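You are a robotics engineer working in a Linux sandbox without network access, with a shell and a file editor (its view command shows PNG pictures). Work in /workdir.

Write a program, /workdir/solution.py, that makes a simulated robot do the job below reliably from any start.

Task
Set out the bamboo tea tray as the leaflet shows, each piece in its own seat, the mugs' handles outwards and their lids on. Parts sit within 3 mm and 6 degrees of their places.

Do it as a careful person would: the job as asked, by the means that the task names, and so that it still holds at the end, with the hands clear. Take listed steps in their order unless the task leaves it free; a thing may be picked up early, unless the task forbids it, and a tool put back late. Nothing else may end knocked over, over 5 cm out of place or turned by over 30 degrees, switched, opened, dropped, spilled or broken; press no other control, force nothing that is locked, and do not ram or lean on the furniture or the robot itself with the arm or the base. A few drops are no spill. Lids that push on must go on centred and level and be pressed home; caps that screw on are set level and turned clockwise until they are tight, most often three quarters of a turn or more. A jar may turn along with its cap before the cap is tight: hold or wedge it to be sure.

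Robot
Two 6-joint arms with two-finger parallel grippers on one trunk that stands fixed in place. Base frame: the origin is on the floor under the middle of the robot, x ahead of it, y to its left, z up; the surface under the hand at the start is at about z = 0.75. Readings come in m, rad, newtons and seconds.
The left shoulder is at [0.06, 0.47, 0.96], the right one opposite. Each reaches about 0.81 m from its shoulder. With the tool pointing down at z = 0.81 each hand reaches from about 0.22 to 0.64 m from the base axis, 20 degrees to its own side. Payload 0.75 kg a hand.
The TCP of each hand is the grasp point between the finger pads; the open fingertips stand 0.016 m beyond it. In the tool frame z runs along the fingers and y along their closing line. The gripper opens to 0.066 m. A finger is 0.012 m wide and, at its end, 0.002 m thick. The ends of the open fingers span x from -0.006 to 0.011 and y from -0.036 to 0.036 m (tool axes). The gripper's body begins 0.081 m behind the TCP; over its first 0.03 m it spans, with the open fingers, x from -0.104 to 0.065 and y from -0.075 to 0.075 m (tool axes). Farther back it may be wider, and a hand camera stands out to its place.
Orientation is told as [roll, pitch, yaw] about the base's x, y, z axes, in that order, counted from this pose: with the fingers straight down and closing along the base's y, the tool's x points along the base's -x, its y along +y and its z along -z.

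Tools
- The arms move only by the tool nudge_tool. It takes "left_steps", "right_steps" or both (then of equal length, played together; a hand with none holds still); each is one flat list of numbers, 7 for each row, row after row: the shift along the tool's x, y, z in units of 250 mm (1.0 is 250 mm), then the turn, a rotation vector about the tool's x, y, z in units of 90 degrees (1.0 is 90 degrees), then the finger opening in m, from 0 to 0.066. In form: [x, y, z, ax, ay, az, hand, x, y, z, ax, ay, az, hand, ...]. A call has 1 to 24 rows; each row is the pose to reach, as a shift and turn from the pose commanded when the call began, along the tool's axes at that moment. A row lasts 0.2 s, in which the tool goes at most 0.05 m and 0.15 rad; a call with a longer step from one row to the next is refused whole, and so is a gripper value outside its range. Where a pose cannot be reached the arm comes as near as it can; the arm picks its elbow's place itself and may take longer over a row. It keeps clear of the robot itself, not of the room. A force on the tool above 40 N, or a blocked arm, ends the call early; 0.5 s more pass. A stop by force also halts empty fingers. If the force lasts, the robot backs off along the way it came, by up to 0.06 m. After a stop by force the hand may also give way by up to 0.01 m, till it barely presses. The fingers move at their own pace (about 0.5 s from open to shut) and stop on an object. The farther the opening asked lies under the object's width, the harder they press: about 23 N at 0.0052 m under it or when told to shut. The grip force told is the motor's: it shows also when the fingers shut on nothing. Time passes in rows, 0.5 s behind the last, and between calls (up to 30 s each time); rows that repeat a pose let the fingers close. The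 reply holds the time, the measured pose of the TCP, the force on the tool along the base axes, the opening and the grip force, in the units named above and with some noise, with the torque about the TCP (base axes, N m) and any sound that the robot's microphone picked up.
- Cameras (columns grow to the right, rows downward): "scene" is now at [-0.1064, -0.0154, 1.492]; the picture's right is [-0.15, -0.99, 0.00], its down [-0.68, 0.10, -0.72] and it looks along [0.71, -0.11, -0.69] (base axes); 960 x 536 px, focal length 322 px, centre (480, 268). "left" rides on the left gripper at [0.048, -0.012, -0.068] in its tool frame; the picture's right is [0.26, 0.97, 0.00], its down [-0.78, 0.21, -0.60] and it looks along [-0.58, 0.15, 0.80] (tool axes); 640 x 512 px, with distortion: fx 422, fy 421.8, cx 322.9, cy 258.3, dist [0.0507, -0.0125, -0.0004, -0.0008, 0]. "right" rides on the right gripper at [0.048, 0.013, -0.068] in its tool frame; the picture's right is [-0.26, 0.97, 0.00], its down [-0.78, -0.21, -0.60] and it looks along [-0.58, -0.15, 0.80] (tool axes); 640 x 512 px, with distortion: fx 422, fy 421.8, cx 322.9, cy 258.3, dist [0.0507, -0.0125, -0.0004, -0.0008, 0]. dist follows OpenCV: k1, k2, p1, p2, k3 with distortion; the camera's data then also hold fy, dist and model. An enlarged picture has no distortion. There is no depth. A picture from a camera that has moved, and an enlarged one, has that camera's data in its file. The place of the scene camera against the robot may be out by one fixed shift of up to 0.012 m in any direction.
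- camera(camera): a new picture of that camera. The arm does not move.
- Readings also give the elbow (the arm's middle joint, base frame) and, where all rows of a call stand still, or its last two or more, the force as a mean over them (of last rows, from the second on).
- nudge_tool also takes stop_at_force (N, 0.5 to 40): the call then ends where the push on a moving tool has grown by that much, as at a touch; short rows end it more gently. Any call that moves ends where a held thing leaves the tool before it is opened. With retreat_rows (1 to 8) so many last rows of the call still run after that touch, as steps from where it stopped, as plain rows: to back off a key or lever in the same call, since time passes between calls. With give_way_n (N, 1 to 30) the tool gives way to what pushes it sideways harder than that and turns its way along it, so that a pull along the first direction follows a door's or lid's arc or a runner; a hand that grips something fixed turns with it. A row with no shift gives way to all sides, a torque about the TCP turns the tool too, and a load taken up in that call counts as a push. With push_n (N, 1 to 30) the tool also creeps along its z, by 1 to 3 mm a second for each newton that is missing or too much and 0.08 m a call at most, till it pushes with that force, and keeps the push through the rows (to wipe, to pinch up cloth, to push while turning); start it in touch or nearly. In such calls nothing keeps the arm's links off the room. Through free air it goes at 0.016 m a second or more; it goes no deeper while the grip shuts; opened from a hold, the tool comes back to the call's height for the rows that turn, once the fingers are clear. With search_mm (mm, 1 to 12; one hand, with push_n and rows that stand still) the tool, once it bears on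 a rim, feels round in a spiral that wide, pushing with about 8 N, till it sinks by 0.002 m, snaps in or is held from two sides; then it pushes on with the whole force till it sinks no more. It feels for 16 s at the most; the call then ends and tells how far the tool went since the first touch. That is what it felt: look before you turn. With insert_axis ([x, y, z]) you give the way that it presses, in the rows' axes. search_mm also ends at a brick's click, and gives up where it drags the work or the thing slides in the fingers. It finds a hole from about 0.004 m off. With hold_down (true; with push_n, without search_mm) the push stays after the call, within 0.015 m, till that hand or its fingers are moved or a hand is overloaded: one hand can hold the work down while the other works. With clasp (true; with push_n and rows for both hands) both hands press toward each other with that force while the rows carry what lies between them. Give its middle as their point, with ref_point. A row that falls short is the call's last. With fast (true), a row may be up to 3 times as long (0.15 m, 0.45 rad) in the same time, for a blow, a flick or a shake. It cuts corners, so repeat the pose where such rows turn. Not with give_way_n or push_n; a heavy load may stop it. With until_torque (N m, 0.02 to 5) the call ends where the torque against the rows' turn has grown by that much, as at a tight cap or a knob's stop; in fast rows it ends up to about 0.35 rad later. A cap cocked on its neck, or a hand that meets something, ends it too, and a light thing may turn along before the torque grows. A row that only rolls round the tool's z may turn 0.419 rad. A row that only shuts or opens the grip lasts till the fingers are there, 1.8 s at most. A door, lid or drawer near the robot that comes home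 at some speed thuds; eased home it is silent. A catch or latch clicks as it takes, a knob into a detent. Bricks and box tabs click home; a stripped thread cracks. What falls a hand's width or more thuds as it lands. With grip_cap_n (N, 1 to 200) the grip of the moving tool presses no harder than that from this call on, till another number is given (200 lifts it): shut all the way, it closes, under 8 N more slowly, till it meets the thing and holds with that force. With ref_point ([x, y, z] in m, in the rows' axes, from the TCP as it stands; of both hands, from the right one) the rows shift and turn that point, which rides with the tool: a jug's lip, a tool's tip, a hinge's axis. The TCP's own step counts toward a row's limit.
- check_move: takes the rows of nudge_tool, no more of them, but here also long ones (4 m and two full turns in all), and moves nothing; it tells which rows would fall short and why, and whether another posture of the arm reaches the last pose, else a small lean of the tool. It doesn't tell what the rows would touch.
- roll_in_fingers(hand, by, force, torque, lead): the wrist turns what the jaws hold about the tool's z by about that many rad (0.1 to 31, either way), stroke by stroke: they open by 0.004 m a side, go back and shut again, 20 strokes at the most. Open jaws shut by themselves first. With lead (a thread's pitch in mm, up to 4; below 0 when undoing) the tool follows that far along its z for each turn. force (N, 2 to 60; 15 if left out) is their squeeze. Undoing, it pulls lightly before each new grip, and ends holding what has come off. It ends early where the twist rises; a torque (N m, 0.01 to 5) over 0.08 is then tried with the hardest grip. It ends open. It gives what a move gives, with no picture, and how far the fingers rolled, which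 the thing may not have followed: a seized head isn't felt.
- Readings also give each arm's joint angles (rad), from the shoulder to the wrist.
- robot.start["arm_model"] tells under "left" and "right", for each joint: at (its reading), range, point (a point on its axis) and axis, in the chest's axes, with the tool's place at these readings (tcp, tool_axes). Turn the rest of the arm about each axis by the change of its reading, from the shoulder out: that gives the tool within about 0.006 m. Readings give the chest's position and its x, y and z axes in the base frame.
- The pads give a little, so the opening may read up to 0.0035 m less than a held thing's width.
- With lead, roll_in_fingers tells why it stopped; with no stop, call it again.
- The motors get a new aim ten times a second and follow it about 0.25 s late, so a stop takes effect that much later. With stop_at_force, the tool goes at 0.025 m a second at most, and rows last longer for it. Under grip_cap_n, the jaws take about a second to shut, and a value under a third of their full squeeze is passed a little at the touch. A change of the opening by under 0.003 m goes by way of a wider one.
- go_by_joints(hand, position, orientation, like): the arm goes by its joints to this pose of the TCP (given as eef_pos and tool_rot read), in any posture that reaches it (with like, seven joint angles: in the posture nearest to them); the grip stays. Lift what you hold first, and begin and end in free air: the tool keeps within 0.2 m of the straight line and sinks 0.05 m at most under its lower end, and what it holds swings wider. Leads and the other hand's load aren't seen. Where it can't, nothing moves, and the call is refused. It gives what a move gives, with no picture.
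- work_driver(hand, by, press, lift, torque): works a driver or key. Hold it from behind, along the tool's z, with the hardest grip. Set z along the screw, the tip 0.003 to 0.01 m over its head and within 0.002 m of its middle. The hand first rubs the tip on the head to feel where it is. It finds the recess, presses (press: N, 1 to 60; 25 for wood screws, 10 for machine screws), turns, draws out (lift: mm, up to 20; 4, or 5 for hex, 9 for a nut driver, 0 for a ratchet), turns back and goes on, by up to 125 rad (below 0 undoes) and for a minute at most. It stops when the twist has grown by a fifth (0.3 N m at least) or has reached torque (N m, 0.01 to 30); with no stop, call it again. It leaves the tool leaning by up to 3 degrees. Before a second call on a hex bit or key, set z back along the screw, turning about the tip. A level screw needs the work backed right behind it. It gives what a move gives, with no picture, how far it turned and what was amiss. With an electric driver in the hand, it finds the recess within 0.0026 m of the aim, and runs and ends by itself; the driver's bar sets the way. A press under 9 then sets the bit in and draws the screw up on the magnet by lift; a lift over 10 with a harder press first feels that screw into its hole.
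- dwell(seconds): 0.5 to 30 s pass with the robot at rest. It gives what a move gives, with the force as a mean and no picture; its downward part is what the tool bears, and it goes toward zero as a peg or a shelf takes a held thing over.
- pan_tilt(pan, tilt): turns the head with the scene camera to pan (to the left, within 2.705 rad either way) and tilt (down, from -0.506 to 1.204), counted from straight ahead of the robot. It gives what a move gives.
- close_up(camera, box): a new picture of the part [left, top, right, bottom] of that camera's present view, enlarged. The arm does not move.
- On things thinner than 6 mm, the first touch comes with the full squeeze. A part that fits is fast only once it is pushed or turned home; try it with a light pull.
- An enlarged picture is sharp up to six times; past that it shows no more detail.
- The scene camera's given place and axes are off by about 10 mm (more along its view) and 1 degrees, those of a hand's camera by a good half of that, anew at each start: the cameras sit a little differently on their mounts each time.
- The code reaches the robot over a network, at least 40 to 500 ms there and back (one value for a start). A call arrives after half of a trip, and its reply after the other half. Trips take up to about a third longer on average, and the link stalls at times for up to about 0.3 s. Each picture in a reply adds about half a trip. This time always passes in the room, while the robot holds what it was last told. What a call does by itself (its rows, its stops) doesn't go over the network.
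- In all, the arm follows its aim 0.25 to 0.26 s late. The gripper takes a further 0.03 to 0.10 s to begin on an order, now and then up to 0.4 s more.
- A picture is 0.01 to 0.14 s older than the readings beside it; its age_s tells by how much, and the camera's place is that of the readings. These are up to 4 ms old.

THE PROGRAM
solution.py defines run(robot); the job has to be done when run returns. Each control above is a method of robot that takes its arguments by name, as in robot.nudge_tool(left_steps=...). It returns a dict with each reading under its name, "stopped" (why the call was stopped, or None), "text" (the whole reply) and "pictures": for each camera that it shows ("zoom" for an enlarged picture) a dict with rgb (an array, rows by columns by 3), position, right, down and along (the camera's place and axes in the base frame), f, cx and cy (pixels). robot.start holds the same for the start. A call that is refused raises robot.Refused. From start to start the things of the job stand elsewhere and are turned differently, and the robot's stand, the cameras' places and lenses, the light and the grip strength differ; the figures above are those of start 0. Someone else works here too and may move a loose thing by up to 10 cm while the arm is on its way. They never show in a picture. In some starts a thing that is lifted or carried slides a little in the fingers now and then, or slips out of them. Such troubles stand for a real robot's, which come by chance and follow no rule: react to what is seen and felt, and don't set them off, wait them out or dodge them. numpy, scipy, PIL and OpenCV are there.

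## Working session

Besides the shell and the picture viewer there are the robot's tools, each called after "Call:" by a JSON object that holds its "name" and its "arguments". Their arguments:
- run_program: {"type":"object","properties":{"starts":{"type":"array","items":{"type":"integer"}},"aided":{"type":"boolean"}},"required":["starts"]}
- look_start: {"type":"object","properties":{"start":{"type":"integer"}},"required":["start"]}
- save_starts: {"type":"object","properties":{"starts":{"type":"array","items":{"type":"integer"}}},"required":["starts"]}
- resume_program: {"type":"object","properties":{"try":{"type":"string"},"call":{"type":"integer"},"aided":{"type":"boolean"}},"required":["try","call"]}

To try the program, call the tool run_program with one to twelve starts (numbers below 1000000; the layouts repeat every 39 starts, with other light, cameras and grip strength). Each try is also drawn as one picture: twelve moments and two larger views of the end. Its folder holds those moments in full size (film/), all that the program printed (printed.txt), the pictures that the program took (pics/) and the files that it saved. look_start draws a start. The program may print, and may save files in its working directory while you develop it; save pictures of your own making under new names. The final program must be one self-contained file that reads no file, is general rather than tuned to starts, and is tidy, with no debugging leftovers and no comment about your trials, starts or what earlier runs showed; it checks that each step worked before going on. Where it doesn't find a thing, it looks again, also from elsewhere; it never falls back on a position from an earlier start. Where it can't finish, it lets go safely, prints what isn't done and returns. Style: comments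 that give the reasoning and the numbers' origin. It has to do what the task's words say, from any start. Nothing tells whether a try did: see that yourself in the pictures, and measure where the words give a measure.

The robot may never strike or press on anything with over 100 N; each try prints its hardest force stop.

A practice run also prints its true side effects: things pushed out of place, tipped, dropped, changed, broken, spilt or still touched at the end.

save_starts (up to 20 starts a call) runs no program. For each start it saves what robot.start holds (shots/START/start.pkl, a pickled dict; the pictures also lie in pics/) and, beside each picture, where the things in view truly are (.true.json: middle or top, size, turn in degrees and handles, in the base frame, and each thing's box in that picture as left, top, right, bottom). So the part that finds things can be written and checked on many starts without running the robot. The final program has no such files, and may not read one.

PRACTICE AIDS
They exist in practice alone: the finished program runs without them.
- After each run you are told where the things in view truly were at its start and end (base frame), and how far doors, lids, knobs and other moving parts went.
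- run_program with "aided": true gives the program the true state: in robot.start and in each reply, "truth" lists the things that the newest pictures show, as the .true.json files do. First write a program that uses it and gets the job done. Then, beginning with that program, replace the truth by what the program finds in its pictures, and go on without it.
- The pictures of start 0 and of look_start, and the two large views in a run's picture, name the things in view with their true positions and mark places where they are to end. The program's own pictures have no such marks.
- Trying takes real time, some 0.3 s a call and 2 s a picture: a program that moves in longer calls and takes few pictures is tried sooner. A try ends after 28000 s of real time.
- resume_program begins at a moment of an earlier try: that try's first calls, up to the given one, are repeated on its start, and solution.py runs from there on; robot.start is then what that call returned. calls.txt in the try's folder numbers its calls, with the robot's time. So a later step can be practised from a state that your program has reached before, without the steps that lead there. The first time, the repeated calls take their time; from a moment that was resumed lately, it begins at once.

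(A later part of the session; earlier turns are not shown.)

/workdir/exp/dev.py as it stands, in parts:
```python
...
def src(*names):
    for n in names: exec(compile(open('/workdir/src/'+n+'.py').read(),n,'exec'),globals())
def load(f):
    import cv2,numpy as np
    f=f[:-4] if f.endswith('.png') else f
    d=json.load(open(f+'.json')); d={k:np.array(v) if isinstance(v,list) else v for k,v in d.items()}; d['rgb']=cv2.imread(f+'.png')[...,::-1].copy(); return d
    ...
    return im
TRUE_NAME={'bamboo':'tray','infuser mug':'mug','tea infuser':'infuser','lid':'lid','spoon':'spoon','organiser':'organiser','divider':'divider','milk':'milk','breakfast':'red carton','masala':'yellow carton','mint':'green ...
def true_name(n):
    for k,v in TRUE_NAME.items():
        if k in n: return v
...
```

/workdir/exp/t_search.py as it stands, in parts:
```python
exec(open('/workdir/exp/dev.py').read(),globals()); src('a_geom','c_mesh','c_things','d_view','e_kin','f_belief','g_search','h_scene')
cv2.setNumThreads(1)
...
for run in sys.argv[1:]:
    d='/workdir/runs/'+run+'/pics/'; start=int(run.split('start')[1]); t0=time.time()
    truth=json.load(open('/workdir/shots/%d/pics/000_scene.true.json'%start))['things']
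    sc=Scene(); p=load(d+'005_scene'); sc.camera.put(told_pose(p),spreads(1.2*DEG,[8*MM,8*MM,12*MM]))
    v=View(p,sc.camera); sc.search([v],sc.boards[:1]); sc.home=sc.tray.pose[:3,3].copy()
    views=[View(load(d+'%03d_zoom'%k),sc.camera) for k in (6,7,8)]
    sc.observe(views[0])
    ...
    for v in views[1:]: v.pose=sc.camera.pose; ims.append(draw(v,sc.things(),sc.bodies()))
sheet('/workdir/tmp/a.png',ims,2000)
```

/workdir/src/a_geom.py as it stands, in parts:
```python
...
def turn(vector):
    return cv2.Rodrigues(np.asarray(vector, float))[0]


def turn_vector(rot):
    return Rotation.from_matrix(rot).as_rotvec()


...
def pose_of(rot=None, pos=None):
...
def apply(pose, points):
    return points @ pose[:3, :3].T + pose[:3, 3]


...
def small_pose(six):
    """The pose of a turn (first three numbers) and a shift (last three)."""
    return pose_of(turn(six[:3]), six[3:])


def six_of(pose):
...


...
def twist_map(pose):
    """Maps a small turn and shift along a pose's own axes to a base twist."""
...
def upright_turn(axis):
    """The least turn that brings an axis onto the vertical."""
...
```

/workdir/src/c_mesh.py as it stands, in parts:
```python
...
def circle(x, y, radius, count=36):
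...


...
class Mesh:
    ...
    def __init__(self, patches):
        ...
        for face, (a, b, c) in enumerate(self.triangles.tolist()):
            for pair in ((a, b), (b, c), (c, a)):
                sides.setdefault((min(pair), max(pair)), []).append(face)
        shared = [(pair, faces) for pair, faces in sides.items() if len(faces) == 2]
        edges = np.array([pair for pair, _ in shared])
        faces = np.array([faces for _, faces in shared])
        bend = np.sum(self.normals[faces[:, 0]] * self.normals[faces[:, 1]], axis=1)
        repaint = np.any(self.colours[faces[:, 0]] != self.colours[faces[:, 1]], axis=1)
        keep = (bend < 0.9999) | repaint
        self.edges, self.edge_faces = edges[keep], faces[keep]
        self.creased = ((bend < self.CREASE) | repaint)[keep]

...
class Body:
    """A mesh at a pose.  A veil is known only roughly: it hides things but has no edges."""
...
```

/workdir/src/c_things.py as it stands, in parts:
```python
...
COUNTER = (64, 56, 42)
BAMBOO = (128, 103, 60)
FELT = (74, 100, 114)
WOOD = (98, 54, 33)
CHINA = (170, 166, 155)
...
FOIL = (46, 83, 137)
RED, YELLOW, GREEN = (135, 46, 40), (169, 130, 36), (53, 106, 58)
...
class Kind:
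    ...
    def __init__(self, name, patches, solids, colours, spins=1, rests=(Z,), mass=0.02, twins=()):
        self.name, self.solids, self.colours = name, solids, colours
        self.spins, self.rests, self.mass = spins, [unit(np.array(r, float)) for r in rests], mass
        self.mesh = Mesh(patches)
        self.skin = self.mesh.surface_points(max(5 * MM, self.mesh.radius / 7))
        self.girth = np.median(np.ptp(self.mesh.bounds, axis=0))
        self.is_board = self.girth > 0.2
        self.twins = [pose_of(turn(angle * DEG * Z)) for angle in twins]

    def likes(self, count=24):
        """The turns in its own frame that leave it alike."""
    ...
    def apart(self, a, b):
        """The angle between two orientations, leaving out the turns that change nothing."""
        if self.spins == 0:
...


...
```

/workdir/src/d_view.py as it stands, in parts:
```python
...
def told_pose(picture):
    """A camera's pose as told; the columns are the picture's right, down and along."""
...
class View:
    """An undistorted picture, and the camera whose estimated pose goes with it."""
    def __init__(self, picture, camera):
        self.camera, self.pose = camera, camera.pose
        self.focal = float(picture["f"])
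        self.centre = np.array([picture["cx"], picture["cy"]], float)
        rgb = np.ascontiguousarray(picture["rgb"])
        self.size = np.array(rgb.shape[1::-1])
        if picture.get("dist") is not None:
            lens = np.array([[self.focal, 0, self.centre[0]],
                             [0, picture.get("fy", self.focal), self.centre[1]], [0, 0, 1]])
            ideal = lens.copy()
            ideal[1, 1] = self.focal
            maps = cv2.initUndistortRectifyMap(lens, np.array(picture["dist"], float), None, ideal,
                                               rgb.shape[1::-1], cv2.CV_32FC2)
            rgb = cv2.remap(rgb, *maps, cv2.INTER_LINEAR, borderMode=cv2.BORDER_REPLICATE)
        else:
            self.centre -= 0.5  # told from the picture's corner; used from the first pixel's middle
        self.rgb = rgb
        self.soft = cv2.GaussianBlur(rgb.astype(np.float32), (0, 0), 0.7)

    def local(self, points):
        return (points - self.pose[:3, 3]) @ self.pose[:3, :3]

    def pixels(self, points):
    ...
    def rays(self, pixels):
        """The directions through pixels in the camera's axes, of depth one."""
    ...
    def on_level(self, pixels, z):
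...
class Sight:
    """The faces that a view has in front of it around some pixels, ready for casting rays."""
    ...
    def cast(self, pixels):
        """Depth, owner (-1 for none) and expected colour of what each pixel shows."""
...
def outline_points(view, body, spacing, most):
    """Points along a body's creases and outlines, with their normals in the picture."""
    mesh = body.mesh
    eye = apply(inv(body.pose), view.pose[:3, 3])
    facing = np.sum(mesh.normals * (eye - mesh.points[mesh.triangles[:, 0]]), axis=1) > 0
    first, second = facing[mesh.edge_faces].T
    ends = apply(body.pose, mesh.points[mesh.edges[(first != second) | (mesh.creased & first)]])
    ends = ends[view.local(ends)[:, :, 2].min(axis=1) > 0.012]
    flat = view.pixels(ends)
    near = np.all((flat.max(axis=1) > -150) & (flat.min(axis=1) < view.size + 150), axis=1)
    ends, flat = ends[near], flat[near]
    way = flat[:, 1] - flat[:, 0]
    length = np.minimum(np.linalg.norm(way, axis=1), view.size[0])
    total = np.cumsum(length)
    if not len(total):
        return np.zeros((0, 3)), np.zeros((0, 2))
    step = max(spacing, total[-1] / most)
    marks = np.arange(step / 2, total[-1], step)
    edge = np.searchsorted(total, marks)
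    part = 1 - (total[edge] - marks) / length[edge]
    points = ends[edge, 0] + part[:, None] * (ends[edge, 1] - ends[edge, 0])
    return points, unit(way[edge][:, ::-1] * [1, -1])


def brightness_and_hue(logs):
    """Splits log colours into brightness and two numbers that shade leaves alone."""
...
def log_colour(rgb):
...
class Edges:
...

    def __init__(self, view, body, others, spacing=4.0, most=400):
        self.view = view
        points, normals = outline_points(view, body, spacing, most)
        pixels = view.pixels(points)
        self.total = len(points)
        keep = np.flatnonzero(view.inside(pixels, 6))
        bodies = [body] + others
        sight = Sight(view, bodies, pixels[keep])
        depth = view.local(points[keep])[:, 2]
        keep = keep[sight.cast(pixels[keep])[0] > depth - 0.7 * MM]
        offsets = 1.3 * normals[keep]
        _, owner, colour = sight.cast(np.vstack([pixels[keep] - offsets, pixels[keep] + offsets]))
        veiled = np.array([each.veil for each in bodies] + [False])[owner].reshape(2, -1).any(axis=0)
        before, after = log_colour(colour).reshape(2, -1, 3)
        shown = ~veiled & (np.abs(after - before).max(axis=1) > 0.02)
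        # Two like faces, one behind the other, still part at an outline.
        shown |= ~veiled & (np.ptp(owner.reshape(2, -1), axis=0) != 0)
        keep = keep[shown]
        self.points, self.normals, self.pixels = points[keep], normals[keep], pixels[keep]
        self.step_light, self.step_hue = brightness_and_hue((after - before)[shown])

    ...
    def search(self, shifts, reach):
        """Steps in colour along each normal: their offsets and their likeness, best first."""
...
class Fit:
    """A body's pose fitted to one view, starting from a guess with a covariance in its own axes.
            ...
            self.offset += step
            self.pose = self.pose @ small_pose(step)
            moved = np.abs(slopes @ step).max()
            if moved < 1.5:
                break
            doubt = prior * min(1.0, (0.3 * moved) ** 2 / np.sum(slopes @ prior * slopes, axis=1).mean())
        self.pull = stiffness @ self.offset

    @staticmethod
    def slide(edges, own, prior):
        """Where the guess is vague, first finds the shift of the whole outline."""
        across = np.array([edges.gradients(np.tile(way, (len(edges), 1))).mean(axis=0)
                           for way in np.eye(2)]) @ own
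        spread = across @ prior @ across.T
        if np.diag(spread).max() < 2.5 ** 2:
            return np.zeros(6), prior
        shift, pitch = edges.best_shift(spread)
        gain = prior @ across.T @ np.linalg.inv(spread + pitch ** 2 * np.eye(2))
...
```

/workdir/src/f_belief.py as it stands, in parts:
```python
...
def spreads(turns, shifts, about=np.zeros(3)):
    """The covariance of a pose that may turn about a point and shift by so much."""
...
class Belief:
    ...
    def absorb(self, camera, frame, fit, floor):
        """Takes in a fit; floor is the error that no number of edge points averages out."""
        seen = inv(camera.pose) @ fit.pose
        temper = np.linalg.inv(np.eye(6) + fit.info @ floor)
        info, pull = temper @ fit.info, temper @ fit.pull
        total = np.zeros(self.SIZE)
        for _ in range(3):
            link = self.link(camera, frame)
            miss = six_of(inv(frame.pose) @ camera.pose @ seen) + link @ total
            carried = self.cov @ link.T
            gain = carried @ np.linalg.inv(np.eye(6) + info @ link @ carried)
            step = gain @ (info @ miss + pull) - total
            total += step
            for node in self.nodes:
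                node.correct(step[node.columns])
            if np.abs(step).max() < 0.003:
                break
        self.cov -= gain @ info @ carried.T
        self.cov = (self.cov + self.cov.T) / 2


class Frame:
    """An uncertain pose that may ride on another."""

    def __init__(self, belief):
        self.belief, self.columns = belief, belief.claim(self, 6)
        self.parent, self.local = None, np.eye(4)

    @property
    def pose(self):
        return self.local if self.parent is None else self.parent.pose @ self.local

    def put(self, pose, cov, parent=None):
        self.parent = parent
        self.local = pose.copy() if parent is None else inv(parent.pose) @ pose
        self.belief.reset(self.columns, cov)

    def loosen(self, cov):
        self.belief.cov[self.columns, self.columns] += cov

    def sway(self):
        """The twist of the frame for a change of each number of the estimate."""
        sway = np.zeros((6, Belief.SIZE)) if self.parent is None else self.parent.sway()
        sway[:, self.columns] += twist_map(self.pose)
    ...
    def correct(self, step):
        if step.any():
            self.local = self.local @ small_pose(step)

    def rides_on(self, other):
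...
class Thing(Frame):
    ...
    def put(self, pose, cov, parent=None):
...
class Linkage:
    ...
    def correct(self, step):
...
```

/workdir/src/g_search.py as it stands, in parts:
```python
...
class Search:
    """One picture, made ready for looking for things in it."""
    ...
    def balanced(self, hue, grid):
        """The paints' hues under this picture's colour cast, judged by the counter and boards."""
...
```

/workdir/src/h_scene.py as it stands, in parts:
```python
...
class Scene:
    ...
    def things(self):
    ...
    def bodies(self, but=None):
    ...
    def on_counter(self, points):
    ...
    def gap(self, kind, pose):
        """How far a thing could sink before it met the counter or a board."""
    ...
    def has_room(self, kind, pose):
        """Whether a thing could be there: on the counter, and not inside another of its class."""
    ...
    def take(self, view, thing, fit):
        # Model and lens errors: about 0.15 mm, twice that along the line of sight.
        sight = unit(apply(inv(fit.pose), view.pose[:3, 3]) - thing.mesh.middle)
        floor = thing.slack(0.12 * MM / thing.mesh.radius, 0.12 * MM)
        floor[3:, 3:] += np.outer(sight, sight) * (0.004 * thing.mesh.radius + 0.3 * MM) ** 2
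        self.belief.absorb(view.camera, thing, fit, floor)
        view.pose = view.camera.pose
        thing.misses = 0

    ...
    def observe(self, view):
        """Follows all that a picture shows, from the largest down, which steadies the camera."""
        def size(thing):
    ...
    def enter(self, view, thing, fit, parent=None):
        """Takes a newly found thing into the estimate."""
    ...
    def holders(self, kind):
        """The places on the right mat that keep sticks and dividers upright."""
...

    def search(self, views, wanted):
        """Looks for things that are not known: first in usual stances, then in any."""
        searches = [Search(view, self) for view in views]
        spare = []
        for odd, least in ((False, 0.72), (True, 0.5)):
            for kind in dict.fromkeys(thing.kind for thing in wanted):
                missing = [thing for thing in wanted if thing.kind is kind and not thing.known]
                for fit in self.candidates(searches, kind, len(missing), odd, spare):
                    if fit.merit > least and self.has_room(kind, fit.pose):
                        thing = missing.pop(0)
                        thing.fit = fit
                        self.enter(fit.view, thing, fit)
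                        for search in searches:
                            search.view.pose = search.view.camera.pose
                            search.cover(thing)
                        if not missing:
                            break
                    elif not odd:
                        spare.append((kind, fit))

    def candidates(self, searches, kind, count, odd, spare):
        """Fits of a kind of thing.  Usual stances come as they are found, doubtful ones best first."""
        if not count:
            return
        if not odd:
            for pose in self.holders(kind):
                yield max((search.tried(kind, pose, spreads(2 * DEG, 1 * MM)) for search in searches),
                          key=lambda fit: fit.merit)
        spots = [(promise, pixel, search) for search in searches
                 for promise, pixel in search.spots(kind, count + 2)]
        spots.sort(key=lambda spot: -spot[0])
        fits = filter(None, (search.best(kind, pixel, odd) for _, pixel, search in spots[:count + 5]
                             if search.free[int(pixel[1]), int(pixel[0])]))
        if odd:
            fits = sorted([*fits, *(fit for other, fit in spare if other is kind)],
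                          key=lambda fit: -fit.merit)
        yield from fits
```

```bash
cd /workdir && python3 - <<'EOF'
s=open('/workdir/src/c_mesh.py').read()
s=s.replace('''        keep = (bend < 0.9999) | repaint
''','''        # Hollow edges are left out: they lie in the dark and are seldom to be seen.
        middles = self.points[self.triangles[faces]].mean(axis=2)
        ridge = np.sum(self.normals[faces[:, 0]] * (middles[:, 1] - middles[:, 0]), axis=1) < 0
        keep = (bend < 0.9999) & ridge
''')
open('/workdir/src/c_mesh.py','w').write(s)
s=open('/workdir/src/f_belief.py').read()
s=s.replace('''        if step.any():
            self.local = self.local @ small_pose(step)
''','''        """Moves the frame.  Its doubt stays put in space, lest a common shift seem measured."""
        if step.any():
            self.local = self.local @ small_pose(step)
            back, cov = twist_map(inv(small_pose(step))), self.belief.cov
            cov[self.columns] = back @ cov[self.columns]
            cov[:, self.columns] = cov[:, self.columns] @ back.T
''')
s=s.replace('''        for _ in range(3):
            link = self.link(camera, frame)
            miss = six_of(inv(frame.pose) @ camera.pose @ seen) + link @ total
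            carried = self.cov @ link.T
            gain = carried @ np.linalg.inv(np.eye(6) + info @ link @ carried)
            step = gain @ (info @ miss + pull) - total
            total += step
            for node in self.nodes:
                node.correct(step[node.columns])
            if np.abs(step).max() < 0.003:
                break
        self.cov -= gain @ info @ carried.T
        self.cov = (self.cov + self.cov.T) / 2
''','''        for attempt in range(4):
            link = self.link(camera, frame)
            miss = six_of(inv(frame.pose) @ camera.pose @ seen) + link @ total
            carried = self.cov @ link.T
            gain = carried @ np.linalg.inv(np.eye(6) + info @ link @ carried)
            step = gain @ (info @ miss + pull) - total
            total += step
            settled = attempt == 3 or np.abs(step).max() < 0.002
            if settled:
                self.cov -= gain @ info @ carried.T
                self.cov = (self.cov + self.cov.T) / 2
            for node in self.nodes:
                node.correct(step[node.columns])
            if settled:
                return
''')
open('/workdir/src/f_belief.py','w').write(s)
s=open('/workdir/src/d_view.py').read()
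s=s.replace("self.camera, self.pose = camera, camera.pose","self.camera, self.pose = camera, camera.pose")
open('/workdir/src/d_view.py','w').write(s)
EOF
cat > exp/t_colour.py <<'EOF'
exec(open('/workdir/exp/dev.py').read(),globals()); src('a_geom','c_mesh','c_things','d_view','e_kin','f_belief','g_search','h_scene')
cv2.setNumThreads(1)
S={}
for run in sys.argv[1:]:
    d='/workdir/runs/'+run+'/pics/'; start=int(run.split('start')[1]); t0=time.time()
    truth=json.load(open('/workdir/shots/%d/pics/000_scene.true.json'%start))['things']
    sc=Scene(); p=load(d+'005_scene'); sc.camera.put(told_pose(p),spreads(1.2*DEG,[8*MM,8*MM,12*MM]))
    v=View(p,sc.camera); sc.search([v],sc.boards[:1]); sc.home=sc.tray.pose[:3,3].copy()
    views=[View(load(d+'%03d_zoom'%k),sc.camera) for k in (6,7,8)]
    sc.observe(views[0])
    for v in views: v.pose=sc.camera.pose
    sc.search(views,sc.boards[1:])
    for v in views: v.pose=sc.camera.pose; sc.observe(v)
    tt=[t for t in truth if 'bamboo' in t['name']][0]; T=pose_of(turn((tt['yaw']+90)*DEG*Z),[*tt['centre'][:2],0.75]); G=sc.tray.pose@inv(T)
    print(run,[(b.name,b.known and ('%.2f'%b.fit.support)) for b in sc.boards],'gauge',((sc.tray.pose-T)[:2,3]*1e3).round(1),np.degrees(turn_vector(G[:3,:3])).round(2))
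    L=[]
    for t in truth:
        n=true_name(t['name'])
        if n=='tray' or t['tilt']>1: continue
        k=KINDS[n]; R=turn((t['yaw']+(0 if n=='mug' else 90))*DEG*Z); L.append((n,G@pose_of(R,np.array(t['centre'])-R@k.mesh.middle)))
    for n,P in zip(['sugar stick','coffee stick']*2,sc.holders(KINDS['sugar stick'])): L.append((n,P))
    for n,P in L: [q for q in sc.pieces if q.name==n and not q.known][0].put(P,spreads(1*DEG,1*MM))
    for v in views:
        v.pose=sc.camera.pose; r=sc.observe(v)
    for v in views:
        v.pose=sc.camera.pose; s=Search(v,sc)
        light,hue=brightness_and_hue(log_colour(cv2.GaussianBlur(v.soft,(0,0),0.8))); grid=np.moveaxis(np.indices(v.size),0,-1).swapaxes(0,1)
        cen=s.balanced(hue,grid); c0=brightness_and_hue(log_colour(np.array(PAINTS)))[1]; cast=(cen-c0)[4]
        px=grid[::4,::4].reshape(-1,2); px=px[sc.on_counter(v.on_level(px,0.75))]; B=sc.things(); dep,own,col=Sight(v,B,px).cast(px)
        ref=np.median(light[px[own<0,1],px[own<0,0]])
        for i in range(-1,len(B)):
            m=own==i
            if m.sum()<25: continue
            n='counter' if i<0 else B[i].name
            if n=='milk':
                f=col[:,2]>col[:,0]; S.setdefault('foil',[]).append(np.column_stack([hue[px[m&f,1],px[m&f,0]]-cast,light[px[m&f,1],px[m&f,0]]-ref])); m&=~f
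            S.setdefault(n,[]).append(np.column_stack([hue[px[m,1],px[m,0]]-cast,light[px[m,1],px[m,0]]-ref])[::max(1,m.sum()//300)])
    print('   ',' '.join('%s %.2f'%(t.name[:6],t.fit.support) for t in sc.pieces if t.known and hasattr(t,'fit')))
pickle.dump(S,open('/workdir/tmp/S.pkl','wb'))
im=np.full((900,1500,3),255,np.uint8); rng=np.random.default_rng(1)
for n,v in S.items():
    v=np.vstack(v); print('%-14s'%n,np.percentile(v,[10,50,90],axis=0).T.round(2).tolist()); c=[int(x) for x in rng.integers(0,230,3)]
    for a,b,_ in v[rng.permutation(len(v))[:900]]: cv2.circle(im,(int(650+600*a),int(450-600*b)),1,c,-1)
    m=np.median(v,axis=0); cv2.putText(im,n,(int(650+600*m[0]),int(450-600*m[1])-rng.integers(0,30)),0,0.6,c,2)
cv2.imwrite('/workdir/tmp/a.png',im)
EOF
export OMP_NUM_THREADS=1 OPENBLAS_NUM_THREADS=1; python3 exp/t_colour.py 007_start{0,5,9,11,14,17,18} 005_start{2,3,15}
```

```text
007_start0 [('tray', '0.84'), ('left mat', '0.65'), ('right mat', '0.68')] gauge [8.1 7.7] [ 0.   -0.    0.31]
    mug 0.97 organi 0.65 red ca 0.82 infuse 0.85 lid 0.76 spoon 0.74 spoon 0.91 milk 0.88 milk 0.86 sugar  0.92 sugar  0.91 coffee 0.91 coffee 0.89 divide 0.92 divide 0.91
007_start5 [('tray', False), ('left mat', False), ('right mat', False)] gauge [-590. -105.] [0. 0. 0.]
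    
007_start9 [('tray', '0.84'), ('left mat', '0.73'), ('right mat', '0.68')] gauge [ 5.4 22.1] [-0.    0.01  1.43]
    mug 0.96 organi 0.66 red ca 0.81 yellow 0.85 infuse 0.75 infuse 0.86 lid 0.89 lid 0.75 spoon 0.80 spoon 0.78 milk 0.94 sugar  0.91 sugar  0.91 coffee 0.92 coffee 0.92 divide 0.87 divide 0.91
007_start11 [('tray', '0.87'), ('left mat', '0.65'), ('right mat', '0.68')] gauge [14.7  1.2] [-0.   -0.01  0.19]
    organi 0.73 red ca 0.88 yellow 0.89 infuse 0.74 infuse 0.75 lid 0.81 lid 0.91 spoon 0.91 spoon 0.76 milk 0.95 milk 0.96 sugar  0.88 sugar  0.90 coffee 0.90 coffee 0.90 divide 0.88 divide 0.88
007_start14 [('tray', '0.81'), ('left mat', '0.80'), ('right mat', '0.68')] gauge [ 8.1 -1.8] [0.01 0.   0.46]
    mug 0.98 organi 0.69 red ca 0.86 yellow 0.82 infuse 0.74 infuse 0.92 lid 0.90 lid 0.75 spoon 0.84 milk 0.91 milk 0.89 sugar  0.94 sugar  0.90 coffee 0.88 coffee 0.87 divide 0.79 divide 0.89
007_start17 [('tray', False), ('left mat', False), ('right mat', False)] gauge [-424.   57.] [ 0.  0. -2.]
    
007_start18 [('tray', False), ('left mat', False), ('right mat', False)] gauge [-440.   -5.] [0. 0. 0.]
    
005_start2 [('tray', False), ('left mat', False), ('right mat', False)] gauge [-440.   45.] [0. 0. 0.]
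    
005_start3 [('tray', '0.82'), ('left mat', '0.70'), ('right mat', '0.66')] gauge [-11.2   1.5] [ 0.01 -0.   -1.1 ]
    mug 0.94 mug 0.95 organi 0.71 red ca 0.94 yellow 0.94 infuse 0.85 infuse 0.79 lid 0.86 spoon 0.89 milk 0.89 milk 0.88 sugar  0.94 sugar  0.92 coffee 0.89 coffee 0.91 divide 0.91 divide 0.89
005_start15 [('tray', False), ('left mat', False), ('right mat', False)] gauge [-440.   45.] [0. 0. 0.]
    
counter        [[0.08, 0.26, 0.31], [0.03, 0.06, 0.08], [-0.36, -0.0, 0.22]]
tray           [[0.43, 0.49, 0.55], [0.1, 0.11, 0.13], [0.1, 0.51, 0.72]]
left mat       [[-0.3, -0.28, -0.26], [0.05, 0.06, 0.07], [0.15, 0.46, 0.66]]
right mat      [[-0.3, -0.27, -0.23], [0.05, 0.06, 0.08], [-0.33, 0.39, 0.54]]
mug            [[-0.05, 0.04, 0.09], [0.03, 0.03, 0.04], [0.44, 0.71, 0.96]]
organiser      [[0.33, 0.52, 0.82], [-0.07, -0.04, 0.0], [-0.99, -0.53, 0.14]]
red carton     [[0.49, 0.74, 0.93], [-0.37, -0.33, -0.18], [-0.61, -0.31, 0.22]]
lid            [[0.45, 0.59, 0.66], [-0.04, -0.02, 0.01], [-0.47, 0.04, 0.21]]
spoon          [[-0.01, 0.03, 0.05], [0.02, 0.03, 0.03], [0.42, 0.67, 1.02]]
foil           [[-0.7, -0.62, -0.18], [-0.0, 0.03, 0.05], [0.23, 0.38, 0.82]]
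milk           [[-0.27, -0.12, 0.19], [0.02, 0.05, 0.06], [-0.55, -0.13, 0.17]]
sugar stick    [[-0.05, 0.05, 0.08], [0.03, 0.04, 0.04], [-0.04, 0.44, 0.84]]
coffee stick   [[0.03, 0.45, 0.64], [-0.06, -0.03, 0.02], [-0.9, -0.49, 0.07]]
divider        [[0.1, 0.36, 0.49], [0.05, 0.09, 0.11], [-0.43, -0.11, 0.51]]
infuser        [[-0.23, 0.01, 0.11], [0.02, 0.03, 0.05], [-0.12, 0.27, 0.67]]
yellow carton  [[0.71, 0.9, 1.02], [0.24, 0.35, 0.4], [-0.51, -0.07, 0.55]]
numpy/_core/fromnumeric.py:3860: RuntimeWarning: Mean of empty slice.
  return _methods._mean(a, axis=axis, dtype=dtype,
numpy/_core/_methods.py:144: RuntimeWarning: invalid value encountered in divide
  ret = ret.dtype.type(ret / rcount)
```

View /workdir/tmp/a.png

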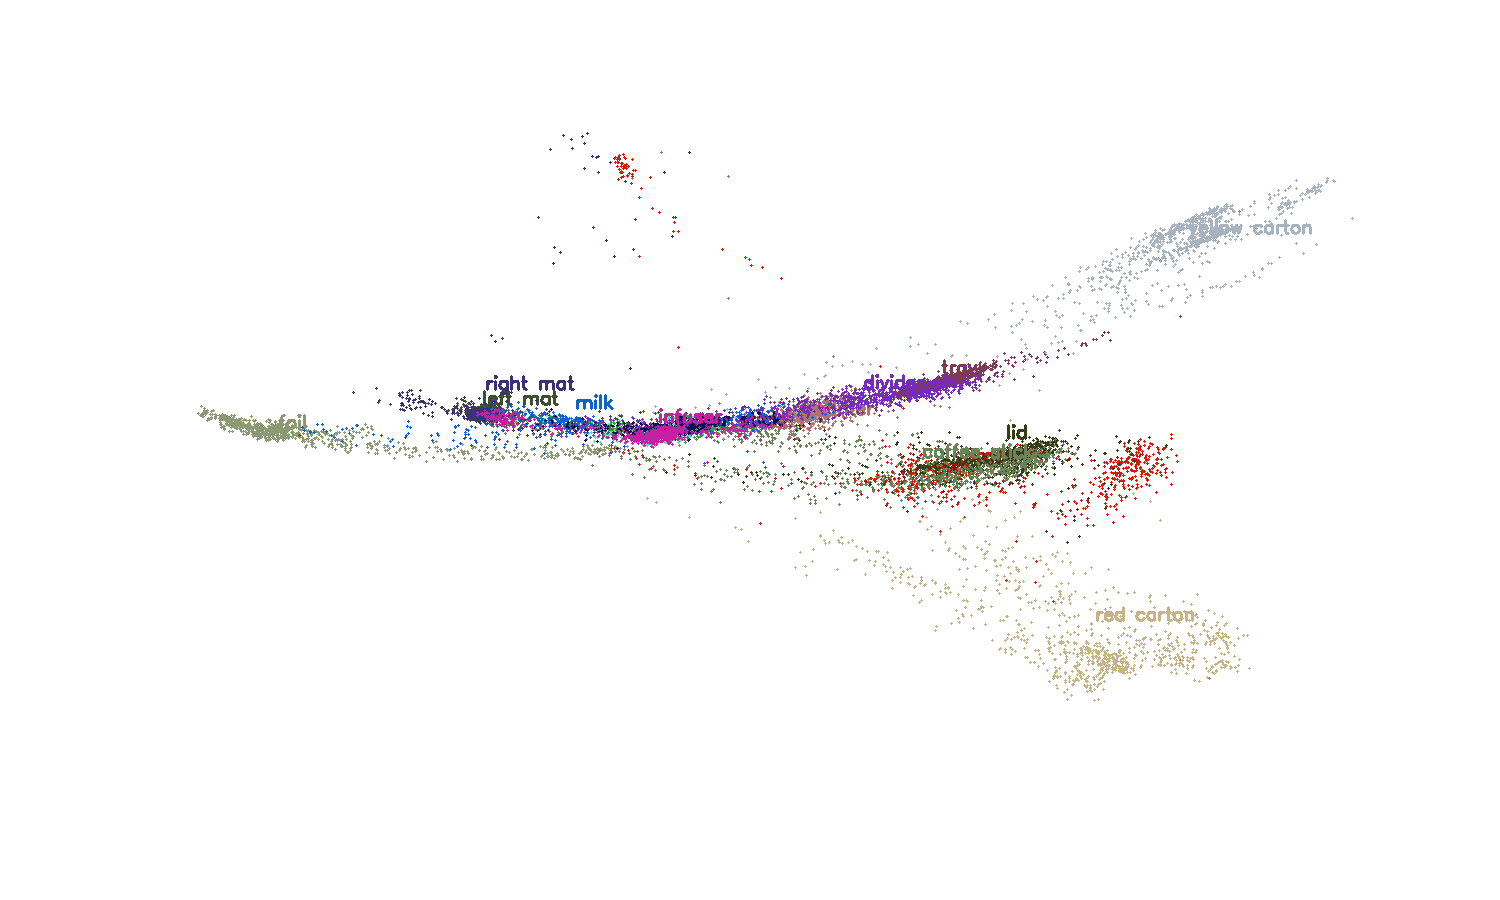

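```bash
cd /workdir && cat > src/g_search.py <<'EOF'


# --------------------------------------------------------------------------
# Finding things whose place is not known.  Colour tells where to try, outlines
# of the ways a thing can lie are slid over these spots, and the best are fitted.
# --------------------------------------------------------------------------

# Each paint's two hue numbers and their scatter, measured inside fitted outlines.
# The first three are the backdrop, by which a camera's colour cast is judged.
HUES = {COUNTER: (0.26, 0.06, 0.06, 0.025), BAMBOO: (0.49, 0.11, 0.08, 0.03),
        FELT: (-0.28, 0.06, 0.05, 0.025), WOOD: (0.60, -0.035, 0.2, 0.04),
        CHINA: (0.02, 0.03, 0.10, 0.025), FOIL: (-0.66, 0.03, 0.12, 0.04),
        RED: (0.74, -0.32, 0.18, 0.08), YELLOW: (0.92, 0.35, 0.15, 0.07),
        GREEN: (-0.05, 0.46, 0.12, 0.10)}
# Leans in degrees, each with the number of directions to try it in: upright,
# then lying or propped on a mat's edge, then propped on anything.
LEANS = ([(0, 1)], [(0, 1), (16, 6)], [(32, 9), (50, 12)])


@functools.cache
def stances(kind, stage):
    """The orientations to try for a thing at a stage of the search."""
    if kind.is_board:
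        return [turn(a * Z) for a in np.arange(-30, 31, 3) * DEG]
    step = min(13 * MM / kind.mesh.radius, 20 * DEG) * (1.5 if stage == 2 else 1.0)
    yaws = np.linspace(0, 2 * np.pi, 2 * round(np.pi / step), endpoint=False)
    found = {}
    for rest, (lean, count) in itertools.product(kind.rests[:1 if stage == 0 else 9], LEANS[stage]):
        for way, yaw in itertools.product(np.arange(count) * 2 * np.pi / count, yaws):
            rot = turn(lean * DEG * (turn(way * Z) @ X)) @ turn(yaw * Z) @ upright_turn(rest)
            if kind.spins == 0 or kind.twins:
                key = 4 * rot[:, 2]
            elif kind.name in ("spoon", "organiser"):  # a long thing's roll hardly shows
                key = np.concatenate([rest, 7 * rot[:, kind.spins - 1]])
            else:
                key = 4 * np.concatenate([np.outer(axis, axis).ravel() for axis in rot.T])
            found.setdefault(tuple(np.round(key, 0) + 0.0), rot)
    return list(found.values())


def silhouette(view, bodies):
    """The pixels that some bodies cover."""
    mask = np.zeros(view.size[::-1], np.uint8)
    for body in bodies:
        points, triangles = apply(body.pose, body.mesh.points), body.mesh.triangles
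        corners = np.round(view.pixels(points).clip(-9e3, 9e3)).astype(np.int32)[triangles]
        shown = (view.local(points)[triangles, 2].min(axis=1) > 0.003) & np.all(
            (corners.max(axis=1) >= 0) & (corners.min(axis=1) < view.size), axis=1)
        for triangle in corners[shown]:
            cv2.fillConvexPoly(mask, triangle, 1)
    return mask


def widened(mask, pixels):
    return cv2.dilate(mask, np.ones((2 * pixels + 1,) * 2, np.uint8))


class Search:
    """One picture, made ready for looking for things in it."""

    WAYS = 8  # directions of edges

    def __init__(self, view, scene):
        self.view, self.scene = view, scene
        light, hue = brightness_and_hue(log_colour(cv2.GaussianBlur(view.soft, (0, 0), 0.5)))
        grid = np.moveaxis(np.indices(view.size // 4), 0, -1).swapaxes(0, 1) * 4 + 1.5
        foot, top = (view.on_level(grid, TABLE_Z + z) for z in (0, 70 * MM))
        area = scene.on_counter(foot) | scene.on_counter(top) & (foot[..., 0] > top[..., 0] - 0.1)
        area &= view.rays(grid) @ view.pose[2, :3] < 0
        self.free = cv2.resize(area.astype(np.uint8), view.size, interpolation=cv2.INTER_NEAREST) > 0
        self.cover([body for body in scene.bodies() if body not in scene.boards])
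        hue = (hue - self.colour_cast(hue[self.free][::7])).astype(np.float32)
        near = np.array([1 / (1 + ((hue[..., 0] - a) / wide) ** 2 / 3
                              + ((hue[..., 1] - b) / narrow) ** 2 / 3) ** 4
                         for a, b, wide, narrow in HUES.values()])
        self.paints = dict(zip(HUES, (near / (near.sum(axis=0) + 0.005)).astype(np.float16)))
        layers = np.dstack([light, 1.6 * hue]).astype(np.float32)
        dx, dy = (cv2.Sobel(layers, cv2.CV_32F, k, 1 - k) / 4 for k in (1, 0))
        steps = np.array([np.sum((float(np.cos(a)) * dx + float(np.sin(a)) * dy) ** 2, axis=-1)
                          for a in np.arange(self.WAYS) * np.pi / self.WAYS])
        strongest = steps.max(axis=0) + 1e-9
        self.steps = (255 * (steps / strongest) ** 4 * strongest / (strongest + 0.07 ** 2)).astype(np.uint8)

    @staticmethod
    def colour_cast(hues):
        """The least shift that brings the most pixels onto the backdrop's hues."""
        counts = np.histogram2d(*hues.T, bins=(200, 100), range=((-1, 1), (-0.5, 0.5)))[0]
        counts = np.sqrt(cv2.GaussianBlur(counts, (0, 0), 1.5, sigmaY=3) / max(len(hues), 1))
        i, j = np.mgrid[-22:23, -12:13]
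        score = sum(counts[i + round(100 * a) + 100, j + round(100 * b) + 50]
                    for a, b, _, _ in list(HUES.values())[:3]) * np.exp(-(i ** 2 + j ** 2) / 900)
        return (np.array([i.flat[score.argmax()], j.flat[score.argmax()]]) + 0.5) / 100

    def cover(self, bodies):
        self.free &= widened(silhouette(self.view, bodies), 1) == 0

    def paint_of(self, colours):
        return sum(self.paints[colour].astype(np.float32) for colour in colours) * self.free

    def painted(self, kind, pose):
        """How much more of a thing's colour there is inside its outline than just outside."""
        inside = silhouette(self.view, [Body(kind.mesh, pose)])
        around = (widened(inside, 5) > widened(inside, 2)) & self.free
        paint, shown = self.paint_of(kind.colours), (inside > 0) & self.free
        return (paint[shown].sum() / max(shown.sum(), 0.3 * inside.sum(), 1)
                - paint[around].sum() / max(around.sum(), 1))

    def spots(self, kind, most):
        """Pixels about which there is much of a thing's colour, each with its promise."""
        view = self.view
        scale = view.focal / np.linalg.norm(view.on_level(view.centre, TABLE_Z + kind.mesh.middle[2])
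                                            - view.pose[:3, 3])
        shrink = max(1.0, scale * kind.girth / 6)
        reach = scale * kind.mesh.radius / shrink
        for colour in kind.colours:
            paint = cv2.resize(self.paint_of([colour]), None, fx=1 / shrink, fy=1 / shrink,
                               interpolation=cv2.INTER_AREA)
            # Colour that goes on far beyond the thing's size belongs to something larger.
            paint = (cv2.GaussianBlur(paint, (0, 0), 0.25 * scale * kind.girth / shrink)
                     - (not kind.is_board) * cv2.GaussianBlur(paint, (0, 0), reach))
            for _ in range(most):
                _, top, _, at = cv2.minMaxLoc(paint)
                if top < 0.13:
                    break
                cv2.circle(paint, at, round(reach), 0, -1)
                pixel = np.minimum((np.array(at) + 0.5) * shrink, view.size - 1)
                whole = view.inside(pixel, 0.7 * reach * shrink)
                yield top * (1.0 if whole else 0.5) * (1.0 if colour == kind.colours[0] else 0.6), pixel

    def resting(self, kind, rot, pixel):
        """The pose in which a thing lies on what is under it, with its middle at a pixel."""
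        middle = rot @ kind.mesh.middle
        height = TABLE_Z + middle[2] - (kind.skin @ rot[2]).min()
        height -= self.scene.gap(kind, pose_of(rot, self.view.on_level(pixel, height) - middle))
        return pose_of(rot, self.view.on_level(pixel, height) - middle)

    def guesses(self, kind, spot, stage):
        """The best few poses about a spot, by how their outlines and colour suit the picture."""
        view = self.view
        level = self.resting(kind, np.eye(3), spot)
        radius = view.focal * kind.mesh.radius / view.local(apply(level, kind.mesh.middle))[2]
        pitch, half = max(radius / 22, 1.0), 56  # a window about the spot, one cell per pitch
        width = 2 * half + 1
        warp = np.column_stack([pitch * np.eye(2), spot - half * pitch])

        def window(image):
            cut = cv2.warpAffine(image, warp, (width, width),
                                 flags=cv2.INTER_NEAREST | cv2.WARP_INVERSE_MAP)
            return cv2.GaussianBlur(cut.astype(np.float32), (0, 0), 0.8)

        def cells(points):
            return (np.round((view.pixels(points) - spot) / pitch).clip(-35, 35).astype(int)
                    + half) @ [1, width]

        steps = np.ravel([window(widened(step, round(pitch / 2))) for step in self.steps]) / 255
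        paint = window(self.paint_of(kind.colours)).ravel()
        shifts = np.array([(u, v) for u in range(-20, 21) for v in range(-20, 21)
                           if u * u + v * v < 400 and (u + v) % 2 == 0])
        moves, inner, scored = shifts @ [1, width], kind.skin[::len(kind.skin) // 30], []
        for rot in stances(kind, stage):
            middle = rot @ kind.mesh.middle
            height = level[2, 3] + middle[2] - (kind.skin @ rot[2]).min()
            pose = pose_of(rot, view.on_level(spot, height) - middle)
            points, normals = outline_points(view, Body(kind.mesh, pose), 2.0, 70)
            if len(points) > 10:
                ways = np.round(np.arctan2(normals[:, 1], normals[:, 0]) * self.WAYS / np.pi)
                edge = cells(points) + ways.astype(int) % self.WAYS * width ** 2
                score = (steps[edge[:, None] + moves].mean(axis=0)
                         + 0.5 * paint[cells(apply(pose, inner))[:, None] + moves].mean(axis=0))
                scored.append((score.max(), rot, spot + pitch * shifts[score.argmax()]))
        chosen = []
        for _, rot, pixel in sorted(scored, key=lambda entry: -entry[0]):
            if len(chosen) < 2 + 2 * stage and all(kind.apart(rot, r) > 25 * DEG for r, _ in chosen):
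                chosen.append((rot, pixel))
        return [self.resting(kind, rot, pixel) for rot, pixel in chosen]

    def tried(self, kind, pose, prior):
        """A fit, with a merit that also asks for the right colour and for room to lie there."""
        fit = Fit(self.view, kind.mesh, pose, prior, self.scene.bodies())
        fit.view, fit.merit = self.view, 0.0
        if fit.support > 0.3 and self.scene.has_room(kind, fit.pose):
            fit.parts = (fit.support, self.painted(kind, fit.pose), fit.count / fit.total)
            fit.merit = (fit.support * np.clip(self.painted(kind, fit.pose) / 0.5, 0, 1)
                         * min(0.55 + fit.count / fit.total, 1.0))
        return fit

    def best(self, kind, spot, stage):
        """The fit about a spot that explains the most of the picture's edges."""
        prior = (spreads([1e-3, 1e-3, 0.05], [6 * MM, 6 * MM, 0.2 * MM]) if kind.is_board
                 else spreads(7 * DEG, 3 * MM, kind.mesh.middle))
        fits = [self.tried(kind, pose, prior) for pose in self.guesses(kind, spot, stage)]
        best = max(fits, key=Fit.evidence, default=None)
        if best and best.merit > 0.45:
            fits += [self.tried(kind, best.pose @ twin, prior) for twin in kind.twins]
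        return max(fits, key=Fit.evidence, default=None)
EOF
python3 - <<'EOF'
s=open('/workdir/src/h_scene.py').read()
a=s.index('    def search(self, views, wanted')
s=s[:a]+'''    def search(self, views, wanted):
        """Looks for things that are not known, taking plain cases first so that they hide less."""
        searches = [Search(view, self) for view in views]
        doubtful = {thing.kind: [] for thing in wanted}

        def accept(kind, fit, least):
            missing = [thing for thing in wanted if thing.kind is kind and not thing.known]
            if missing and fit.merit > least and self.has_room(kind, fit.pose):
                missing[0].fit = fit
                self.enter(fit.view, missing[0], fit)
                for search in searches:
                    search.cover(missing[:1])
            return all(thing.known for thing in missing)

        for stage in range(len(LEANS)):
            for kind in doubtful:
                count = sum(thing.kind is kind and not thing.known for thing in wanted)
                for fit in self.candidates(searches, kind, count, stage):
                    doubtful[kind].append(fit)
                    if accept(kind, fit, kind.usual - 0.1):
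                        break
            for kind, fits in doubtful.items() if stage else ():
                for fit in sorted(fits, key=lambda fit: -fit.merit):
                    accept(kind, fit, kind.usual - 0.2 if stage == 1 else 0.52)

    def candidates(self, searches, kind, count, stage):
        """Fits of a kind of thing, from the most promising spots on."""
        if not count:
            return
        for pose in self.holders(kind) if stage == 0 else ():
            yield max((search.tried(kind, pose, spreads(2 * DEG, 1 * MM)) for search in searches),
                      key=lambda fit: fit.merit)
        spots = [(promise, pixel, search) for search in searches
                 for promise, pixel in search.spots(kind, count + 3)]
        tried = []
        for _, pixel, search in sorted(spots, key=lambda spot: -spot[0]):
            place = search.view.on_level(pixel, TABLE_Z + kind.mesh.middle[2])
            if (len(tried) < count + 3 and search.free[int(pixel[1]), int(pixel[0])]
                    and all(np.linalg.norm(place - other) > kind.girth / 3 for other in tried)):
                tried.append(place)
                yield from filter(None, [search.best(kind, pixel, stage)])
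'''
s=s.replace("        view.pose = view.camera.pose\n","")
open('/workdir/src/h_scene.py','w').write(s)
s=open('/workdir/src/d_view.py').read()
s=s.replace("self.camera, self.pose = camera, camera.pose","self.camera = camera")
s=s.replace('''    def local(self, points):
        return (points - self.pose[:3, 3]) @ self.pose[:3, :3]
''','''    @property
    def pose(self):
        return self.camera.pose

    def local(self, points):
        pose = self.pose
        return (points - pose[:3, 3]) @ pose[:3, :3]
''')
s=s.replace("        return np.zeros((0, 3)), np.zeros((0, 2))\n","        return np.zeros((0, 3)), np.zeros((0, 2))\n")
s=s.replace('''    @staticmethod
    def slide(''','''    def evidence(self):
        return (self.merit - 0.4) * self.count

    @staticmethod
    def slide(''')
s=s.replace("spacing=4.0, most=400","spacing=4.0, most=500")
open('/workdir/src/d_view.py','w').write(s)
s=open('/workdir/src/c_things.py').read()
s=s.replace('''        self.is_board = self.girth > 0.2
''','''        self.is_board = self.girth > 0.2
        # The share of its edges that a picture usually confirms; hollows show fewer.
        self.usual = 0.65 if self.is_board or name == "organiser" else 0.85
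''')
open('/workdir/src/c_things.py','w').write(s)
s=open('/workdir/exp/t_search.py').read()
s=s.replace("    v=View(p,sc.camera); sc.search([v],sc.boards[:1]); sc.home=sc.tray.pose[:3,3].copy()\n","    v=View(p,sc.camera); sp=next(Search(v,sc).spots(sc.tray.kind,1)); sc.home=v.on_level(sp[1],0.766); h0=sc.home.round(3)\n")
s=s.replace("    sc.observe(views[0])\n    for v in views: v.pose=sc.camera.pose\n","    sc.search(views[:1],sc.boards[:1]); sc.home=sc.tray.pose[:3,3].copy()\n").replace("v.pose=sc.camera.pose; ","").replace("    for v in views: v.pose=sc.camera.pose\n","").replace("print(run,","print(run,h0,")
open('/workdir/exp/t_search.py','w').write(s)
EOF
export OMP_NUM_THREADS=1 OPENBLAS_NUM_THREADS=1; (python3 exp/t_search.py 007_start{0,5,9,11} > tmp/o1.txt; cp tmp/a.png tmp/b.png) & sleep 5; python3 exp/t_search.py 007_start{14,17,18} 005_start{2,3,15} > tmp/o2.txt; wait; cat tmp/o1.txt tmp/o2.txt
```

```text
007_start0 [ 0.534 -0.001  0.766] [('tray', ('0.84', array([0.546, 0.014]))), ('left mat', ('0.63', array([0.54 , 0.333]))), ('right mat', ('0.68', array([ 0.527, -0.304])))] 5.2
   mug 0.96 d2 t0/0; mug 0.92 d3 t10/10; organiser 0.70 d4 t180/0; red carton 0.84 d3 t0/0; yellow carton 0.88 d2 t93/90; green carton 0.94 t0; infuser 0.85 d4 t0/0; infuser 0.76 d4 t19/19; lid 0.77 d5 t10/0; lid 0.83 d5 t142/20; spoon 0.92 d6 t4/0; spoon 0.76 d5 t3/0; milk 0.85 d3 t1/0; milk 0.81 d4 t1/0; sugar stick 0.95 t0; sugar stick 0.91 t0; coffee stick 0.89 t0; coffee stick 0.90 t0; divider 0.80 d2 t1/0; divider 0.80 d2 t1/0  22.8s
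007_start5 [0.559 0.081 0.766] [('tray', False), ('left mat', False), ('right mat', False)] 6.9
   MISSING mug; MISSING mug; MISSING organiser; MISSING red carton; MISSING yellow carton; MISSING green carton; MISSING infuser; MISSING infuser; MISSING lid; MISSING lid; MISSING spoon; MISSING spoon; MISSING milk; MISSING milk; MISSING sugar stick; MISSING sugar stick; MISSING coffee stick; MISSING coffee stick; MISSING divider; MISSING divider  12.9s
007_start9 [ 0.406 -0.019  0.766] [('tray', False), ('left mat', False), ('right mat', ('0.63', array([ 0.426, -0.344])))] 8.6
   MISSING mug; MISSING mug; MISSING organiser; MISSING red carton; MISSING yellow carton; green carton 0.83 t1; infuser 0.80 d861 t100/0; infuser 0.80 d861 t100/0; lid 0.74 d863 t0/0; lid 0.74 d863 t0/0; MISSING spoon; MISSING spoon; MISSING milk; MISSING milk; sugar stick 0.82 t90; sugar stick 0.92 t78; MISSING coffee stick; MISSING coffee stick; MISSING divider; MISSING divider  38.1s
007_start11 [0.472 0.014 0.766] [('tray', ('0.85', array([0.504, 0.005]))), ('left mat', ('0.60', array([0.512, 0.33 ]))), ('right mat', ('0.67', array([ 0.485, -0.312])))] 4.0
   mug 0.90 d1 t13/13; mug 0.97 d4 t11/10; organiser 0.72 d3 t0/0; red carton 0.92 d6 t4/0; yellow carton 0.90 d4 t0/0; green carton 0.93 t0; infuser 0.77 d1 t0/0; infuser 0.77 d1 t0/0; lid 0.87 d1 t1/1; lid 0.84 d3 t1/0; spoon 0.78 d2 t1/0; spoon 0.91 d2 t1/0; milk 0.97 d3 t0/0; milk 0.94 d3 t1/0; sugar stick 0.85 t0; sugar stick 0.90 t0; coffee stick 0.91 t0; coffee stick 0.89 t0; divider 0.86 d1 t1/0; divider 0.86 d1 t1/0  11.6s
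007_start14 [ 0.509 -0.091  0.766] [('tray', ('0.81', array([ 0.498, -0.096]))), ('left mat', ('0.79', array([0.491, 0.221]))), ('right mat', ('0.67', array([ 0.481, -0.413])))] 5.7
   mug 0.98 d3 t1/1; mug 0.98 d3 t1/1; organiser 0.67 d6 t0/0; red carton 0.89 d8 t0/0; yellow carton 0.81 d8 t1/0; green carton 0.70 t5; infuser 0.91 d2 t0/0; infuser 0.91 d2 t0/0; lid 0.89 d2 t1/0; lid 0.77 d6 t5/0; spoon 0.84 d3 t2/0; spoon 0.99 d9 t7/8; milk 0.90 d5 t1/0; milk 0.85 d3 t1/0; sugar stick 0.93 t0; sugar stick 0.93 t0; coffee stick 0.90 t0; coffee stick 0.83 t0; divider 0.80 d2 t1/0; divider 0.80 d2 t1/0  19.5s
007_start17 [ 0.374 -0.067  0.766] [('tray', False), ('left mat', False), ('right mat', False)] 12.8
   MISSING mug; MISSING mug; MISSING organiser; red carton 0.71 d850 t2/0; MISSING yellow carton; MISSING green carton; MISSING infuser; MISSING infuser; MISSING lid; MISSING lid; MISSING spoon; MISSING spoon; milk 1.00 d845 t1/0; milk 1.00 d845 t1/0; MISSING sugar stick; MISSING sugar stick; coffee stick 0.71 t121; MISSING coffee stick; divider 0.55 d803 t116/0; divider 0.55 d803 t119/0  59.0s
007_start18 [0.466 0.028 0.766] [('tray', ('0.84', array([0.448, 0.012]))), ('left mat', False), ('right mat', ('0.74', array([ 0.424, -0.305])))] 6.6
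   mug 0.81 d7 t0/0; mug 0.75 d6 t0/0; organiser 0.83 d5 t169/0; red carton 0.91 d6 t0/0; yellow carton 0.81 d5 t1/0; green carton 0.90 t0; infuser 0.80 d6 t0/0; infuser 0.80 d6 t0/0; lid 0.71 d3 t6/0; lid 0.71 d4 t6/0; MISSING spoon; MISSING spoon; milk 0.90 d5 t0/0; milk 0.91 d2 t1/0; sugar stick 0.92 t0; sugar stick 0.94 t0; coffee stick 0.89 t0; coffee stick 0.85 t0; divider 0.84 d2 t1/0; divider 0.84 d2 t1/0  25.2s
005_start2 [ 0.427 -0.034  0.766] [('tray', ('0.75', array([ 0.432, -0.039]))), ('left mat', False), ('right mat', False)] 7.4
   mug 0.97 d6 t0/0; mug 0.88 d21 t0/0; organiser 0.69 d11 t1/0; red carton 0.85 d14 t0/0; yellow carton 0.76 d20 t2/0; green carton 0.80 t5; infuser 0.86 d6 t0/0; infuser 0.86 d6 t0/0; MISSING lid; MISSING lid; MISSING spoon; MISSING spoon; milk 0.89 d8 t0/0; milk 0.89 d8 t0/0; MISSING sugar stick; MISSING sugar stick; coffee stick 0.82 t6; coffee stick 0.82 t6; divider 0.54 d189 t111/0; MISSING divider  29.8s
005_start3 [ 0.448 -0.074  0.766] [('tray', ('0.81', array([ 0.479, -0.094]))), ('left mat', ('0.70', array([0.48 , 0.224]))), ('right mat', ('0.66', array([ 0.453, -0.411])))] 3.4
   mug 0.96 d6 t0/0; mug 0.95 d9 t0/0; organiser 0.73 d5 t0/0; red carton 0.92 d5 t0/0; yellow carton 0.93 d7 t0/0; green carton 0.95 t0; infuser 0.79 d5 t0/0; infuser 0.85 d9 t0/0; lid 0.87 d8 t0/0; lid 0.76 d9 t8/14; spoon 0.88 d5 t3/0; spoon 0.88 d5 t3/0; milk 0.88 d10 t1/0; milk 0.86 d7 t0/0; sugar stick 0.92 t0; sugar stick 0.91 t0; coffee stick 0.90 t0; coffee stick 0.89 t0; divider 0.92 d4 t1/0; divider 0.92 d4 t1/0  12.6s
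005_start15 [ 0.421 -0.043  0.766] [('tray', False), ('left mat', False), ('right mat', False)] 7.5
   MISSING mug; MISSING mug; MISSING organiser; MISSING red carton; MISSING yellow carton; MISSING green carton; MISSING infuser; MISSING infuser; lid 0.71 d861 t8/0; lid 0.71 d861 t8/0; MISSING spoon; MISSING spoon; MISSING milk; MISSING milk; MISSING sugar stick; MISSING sugar stick; MISSING coffee stick; MISSING coffee stick; MISSING divider; MISSING divider  33.1s
```

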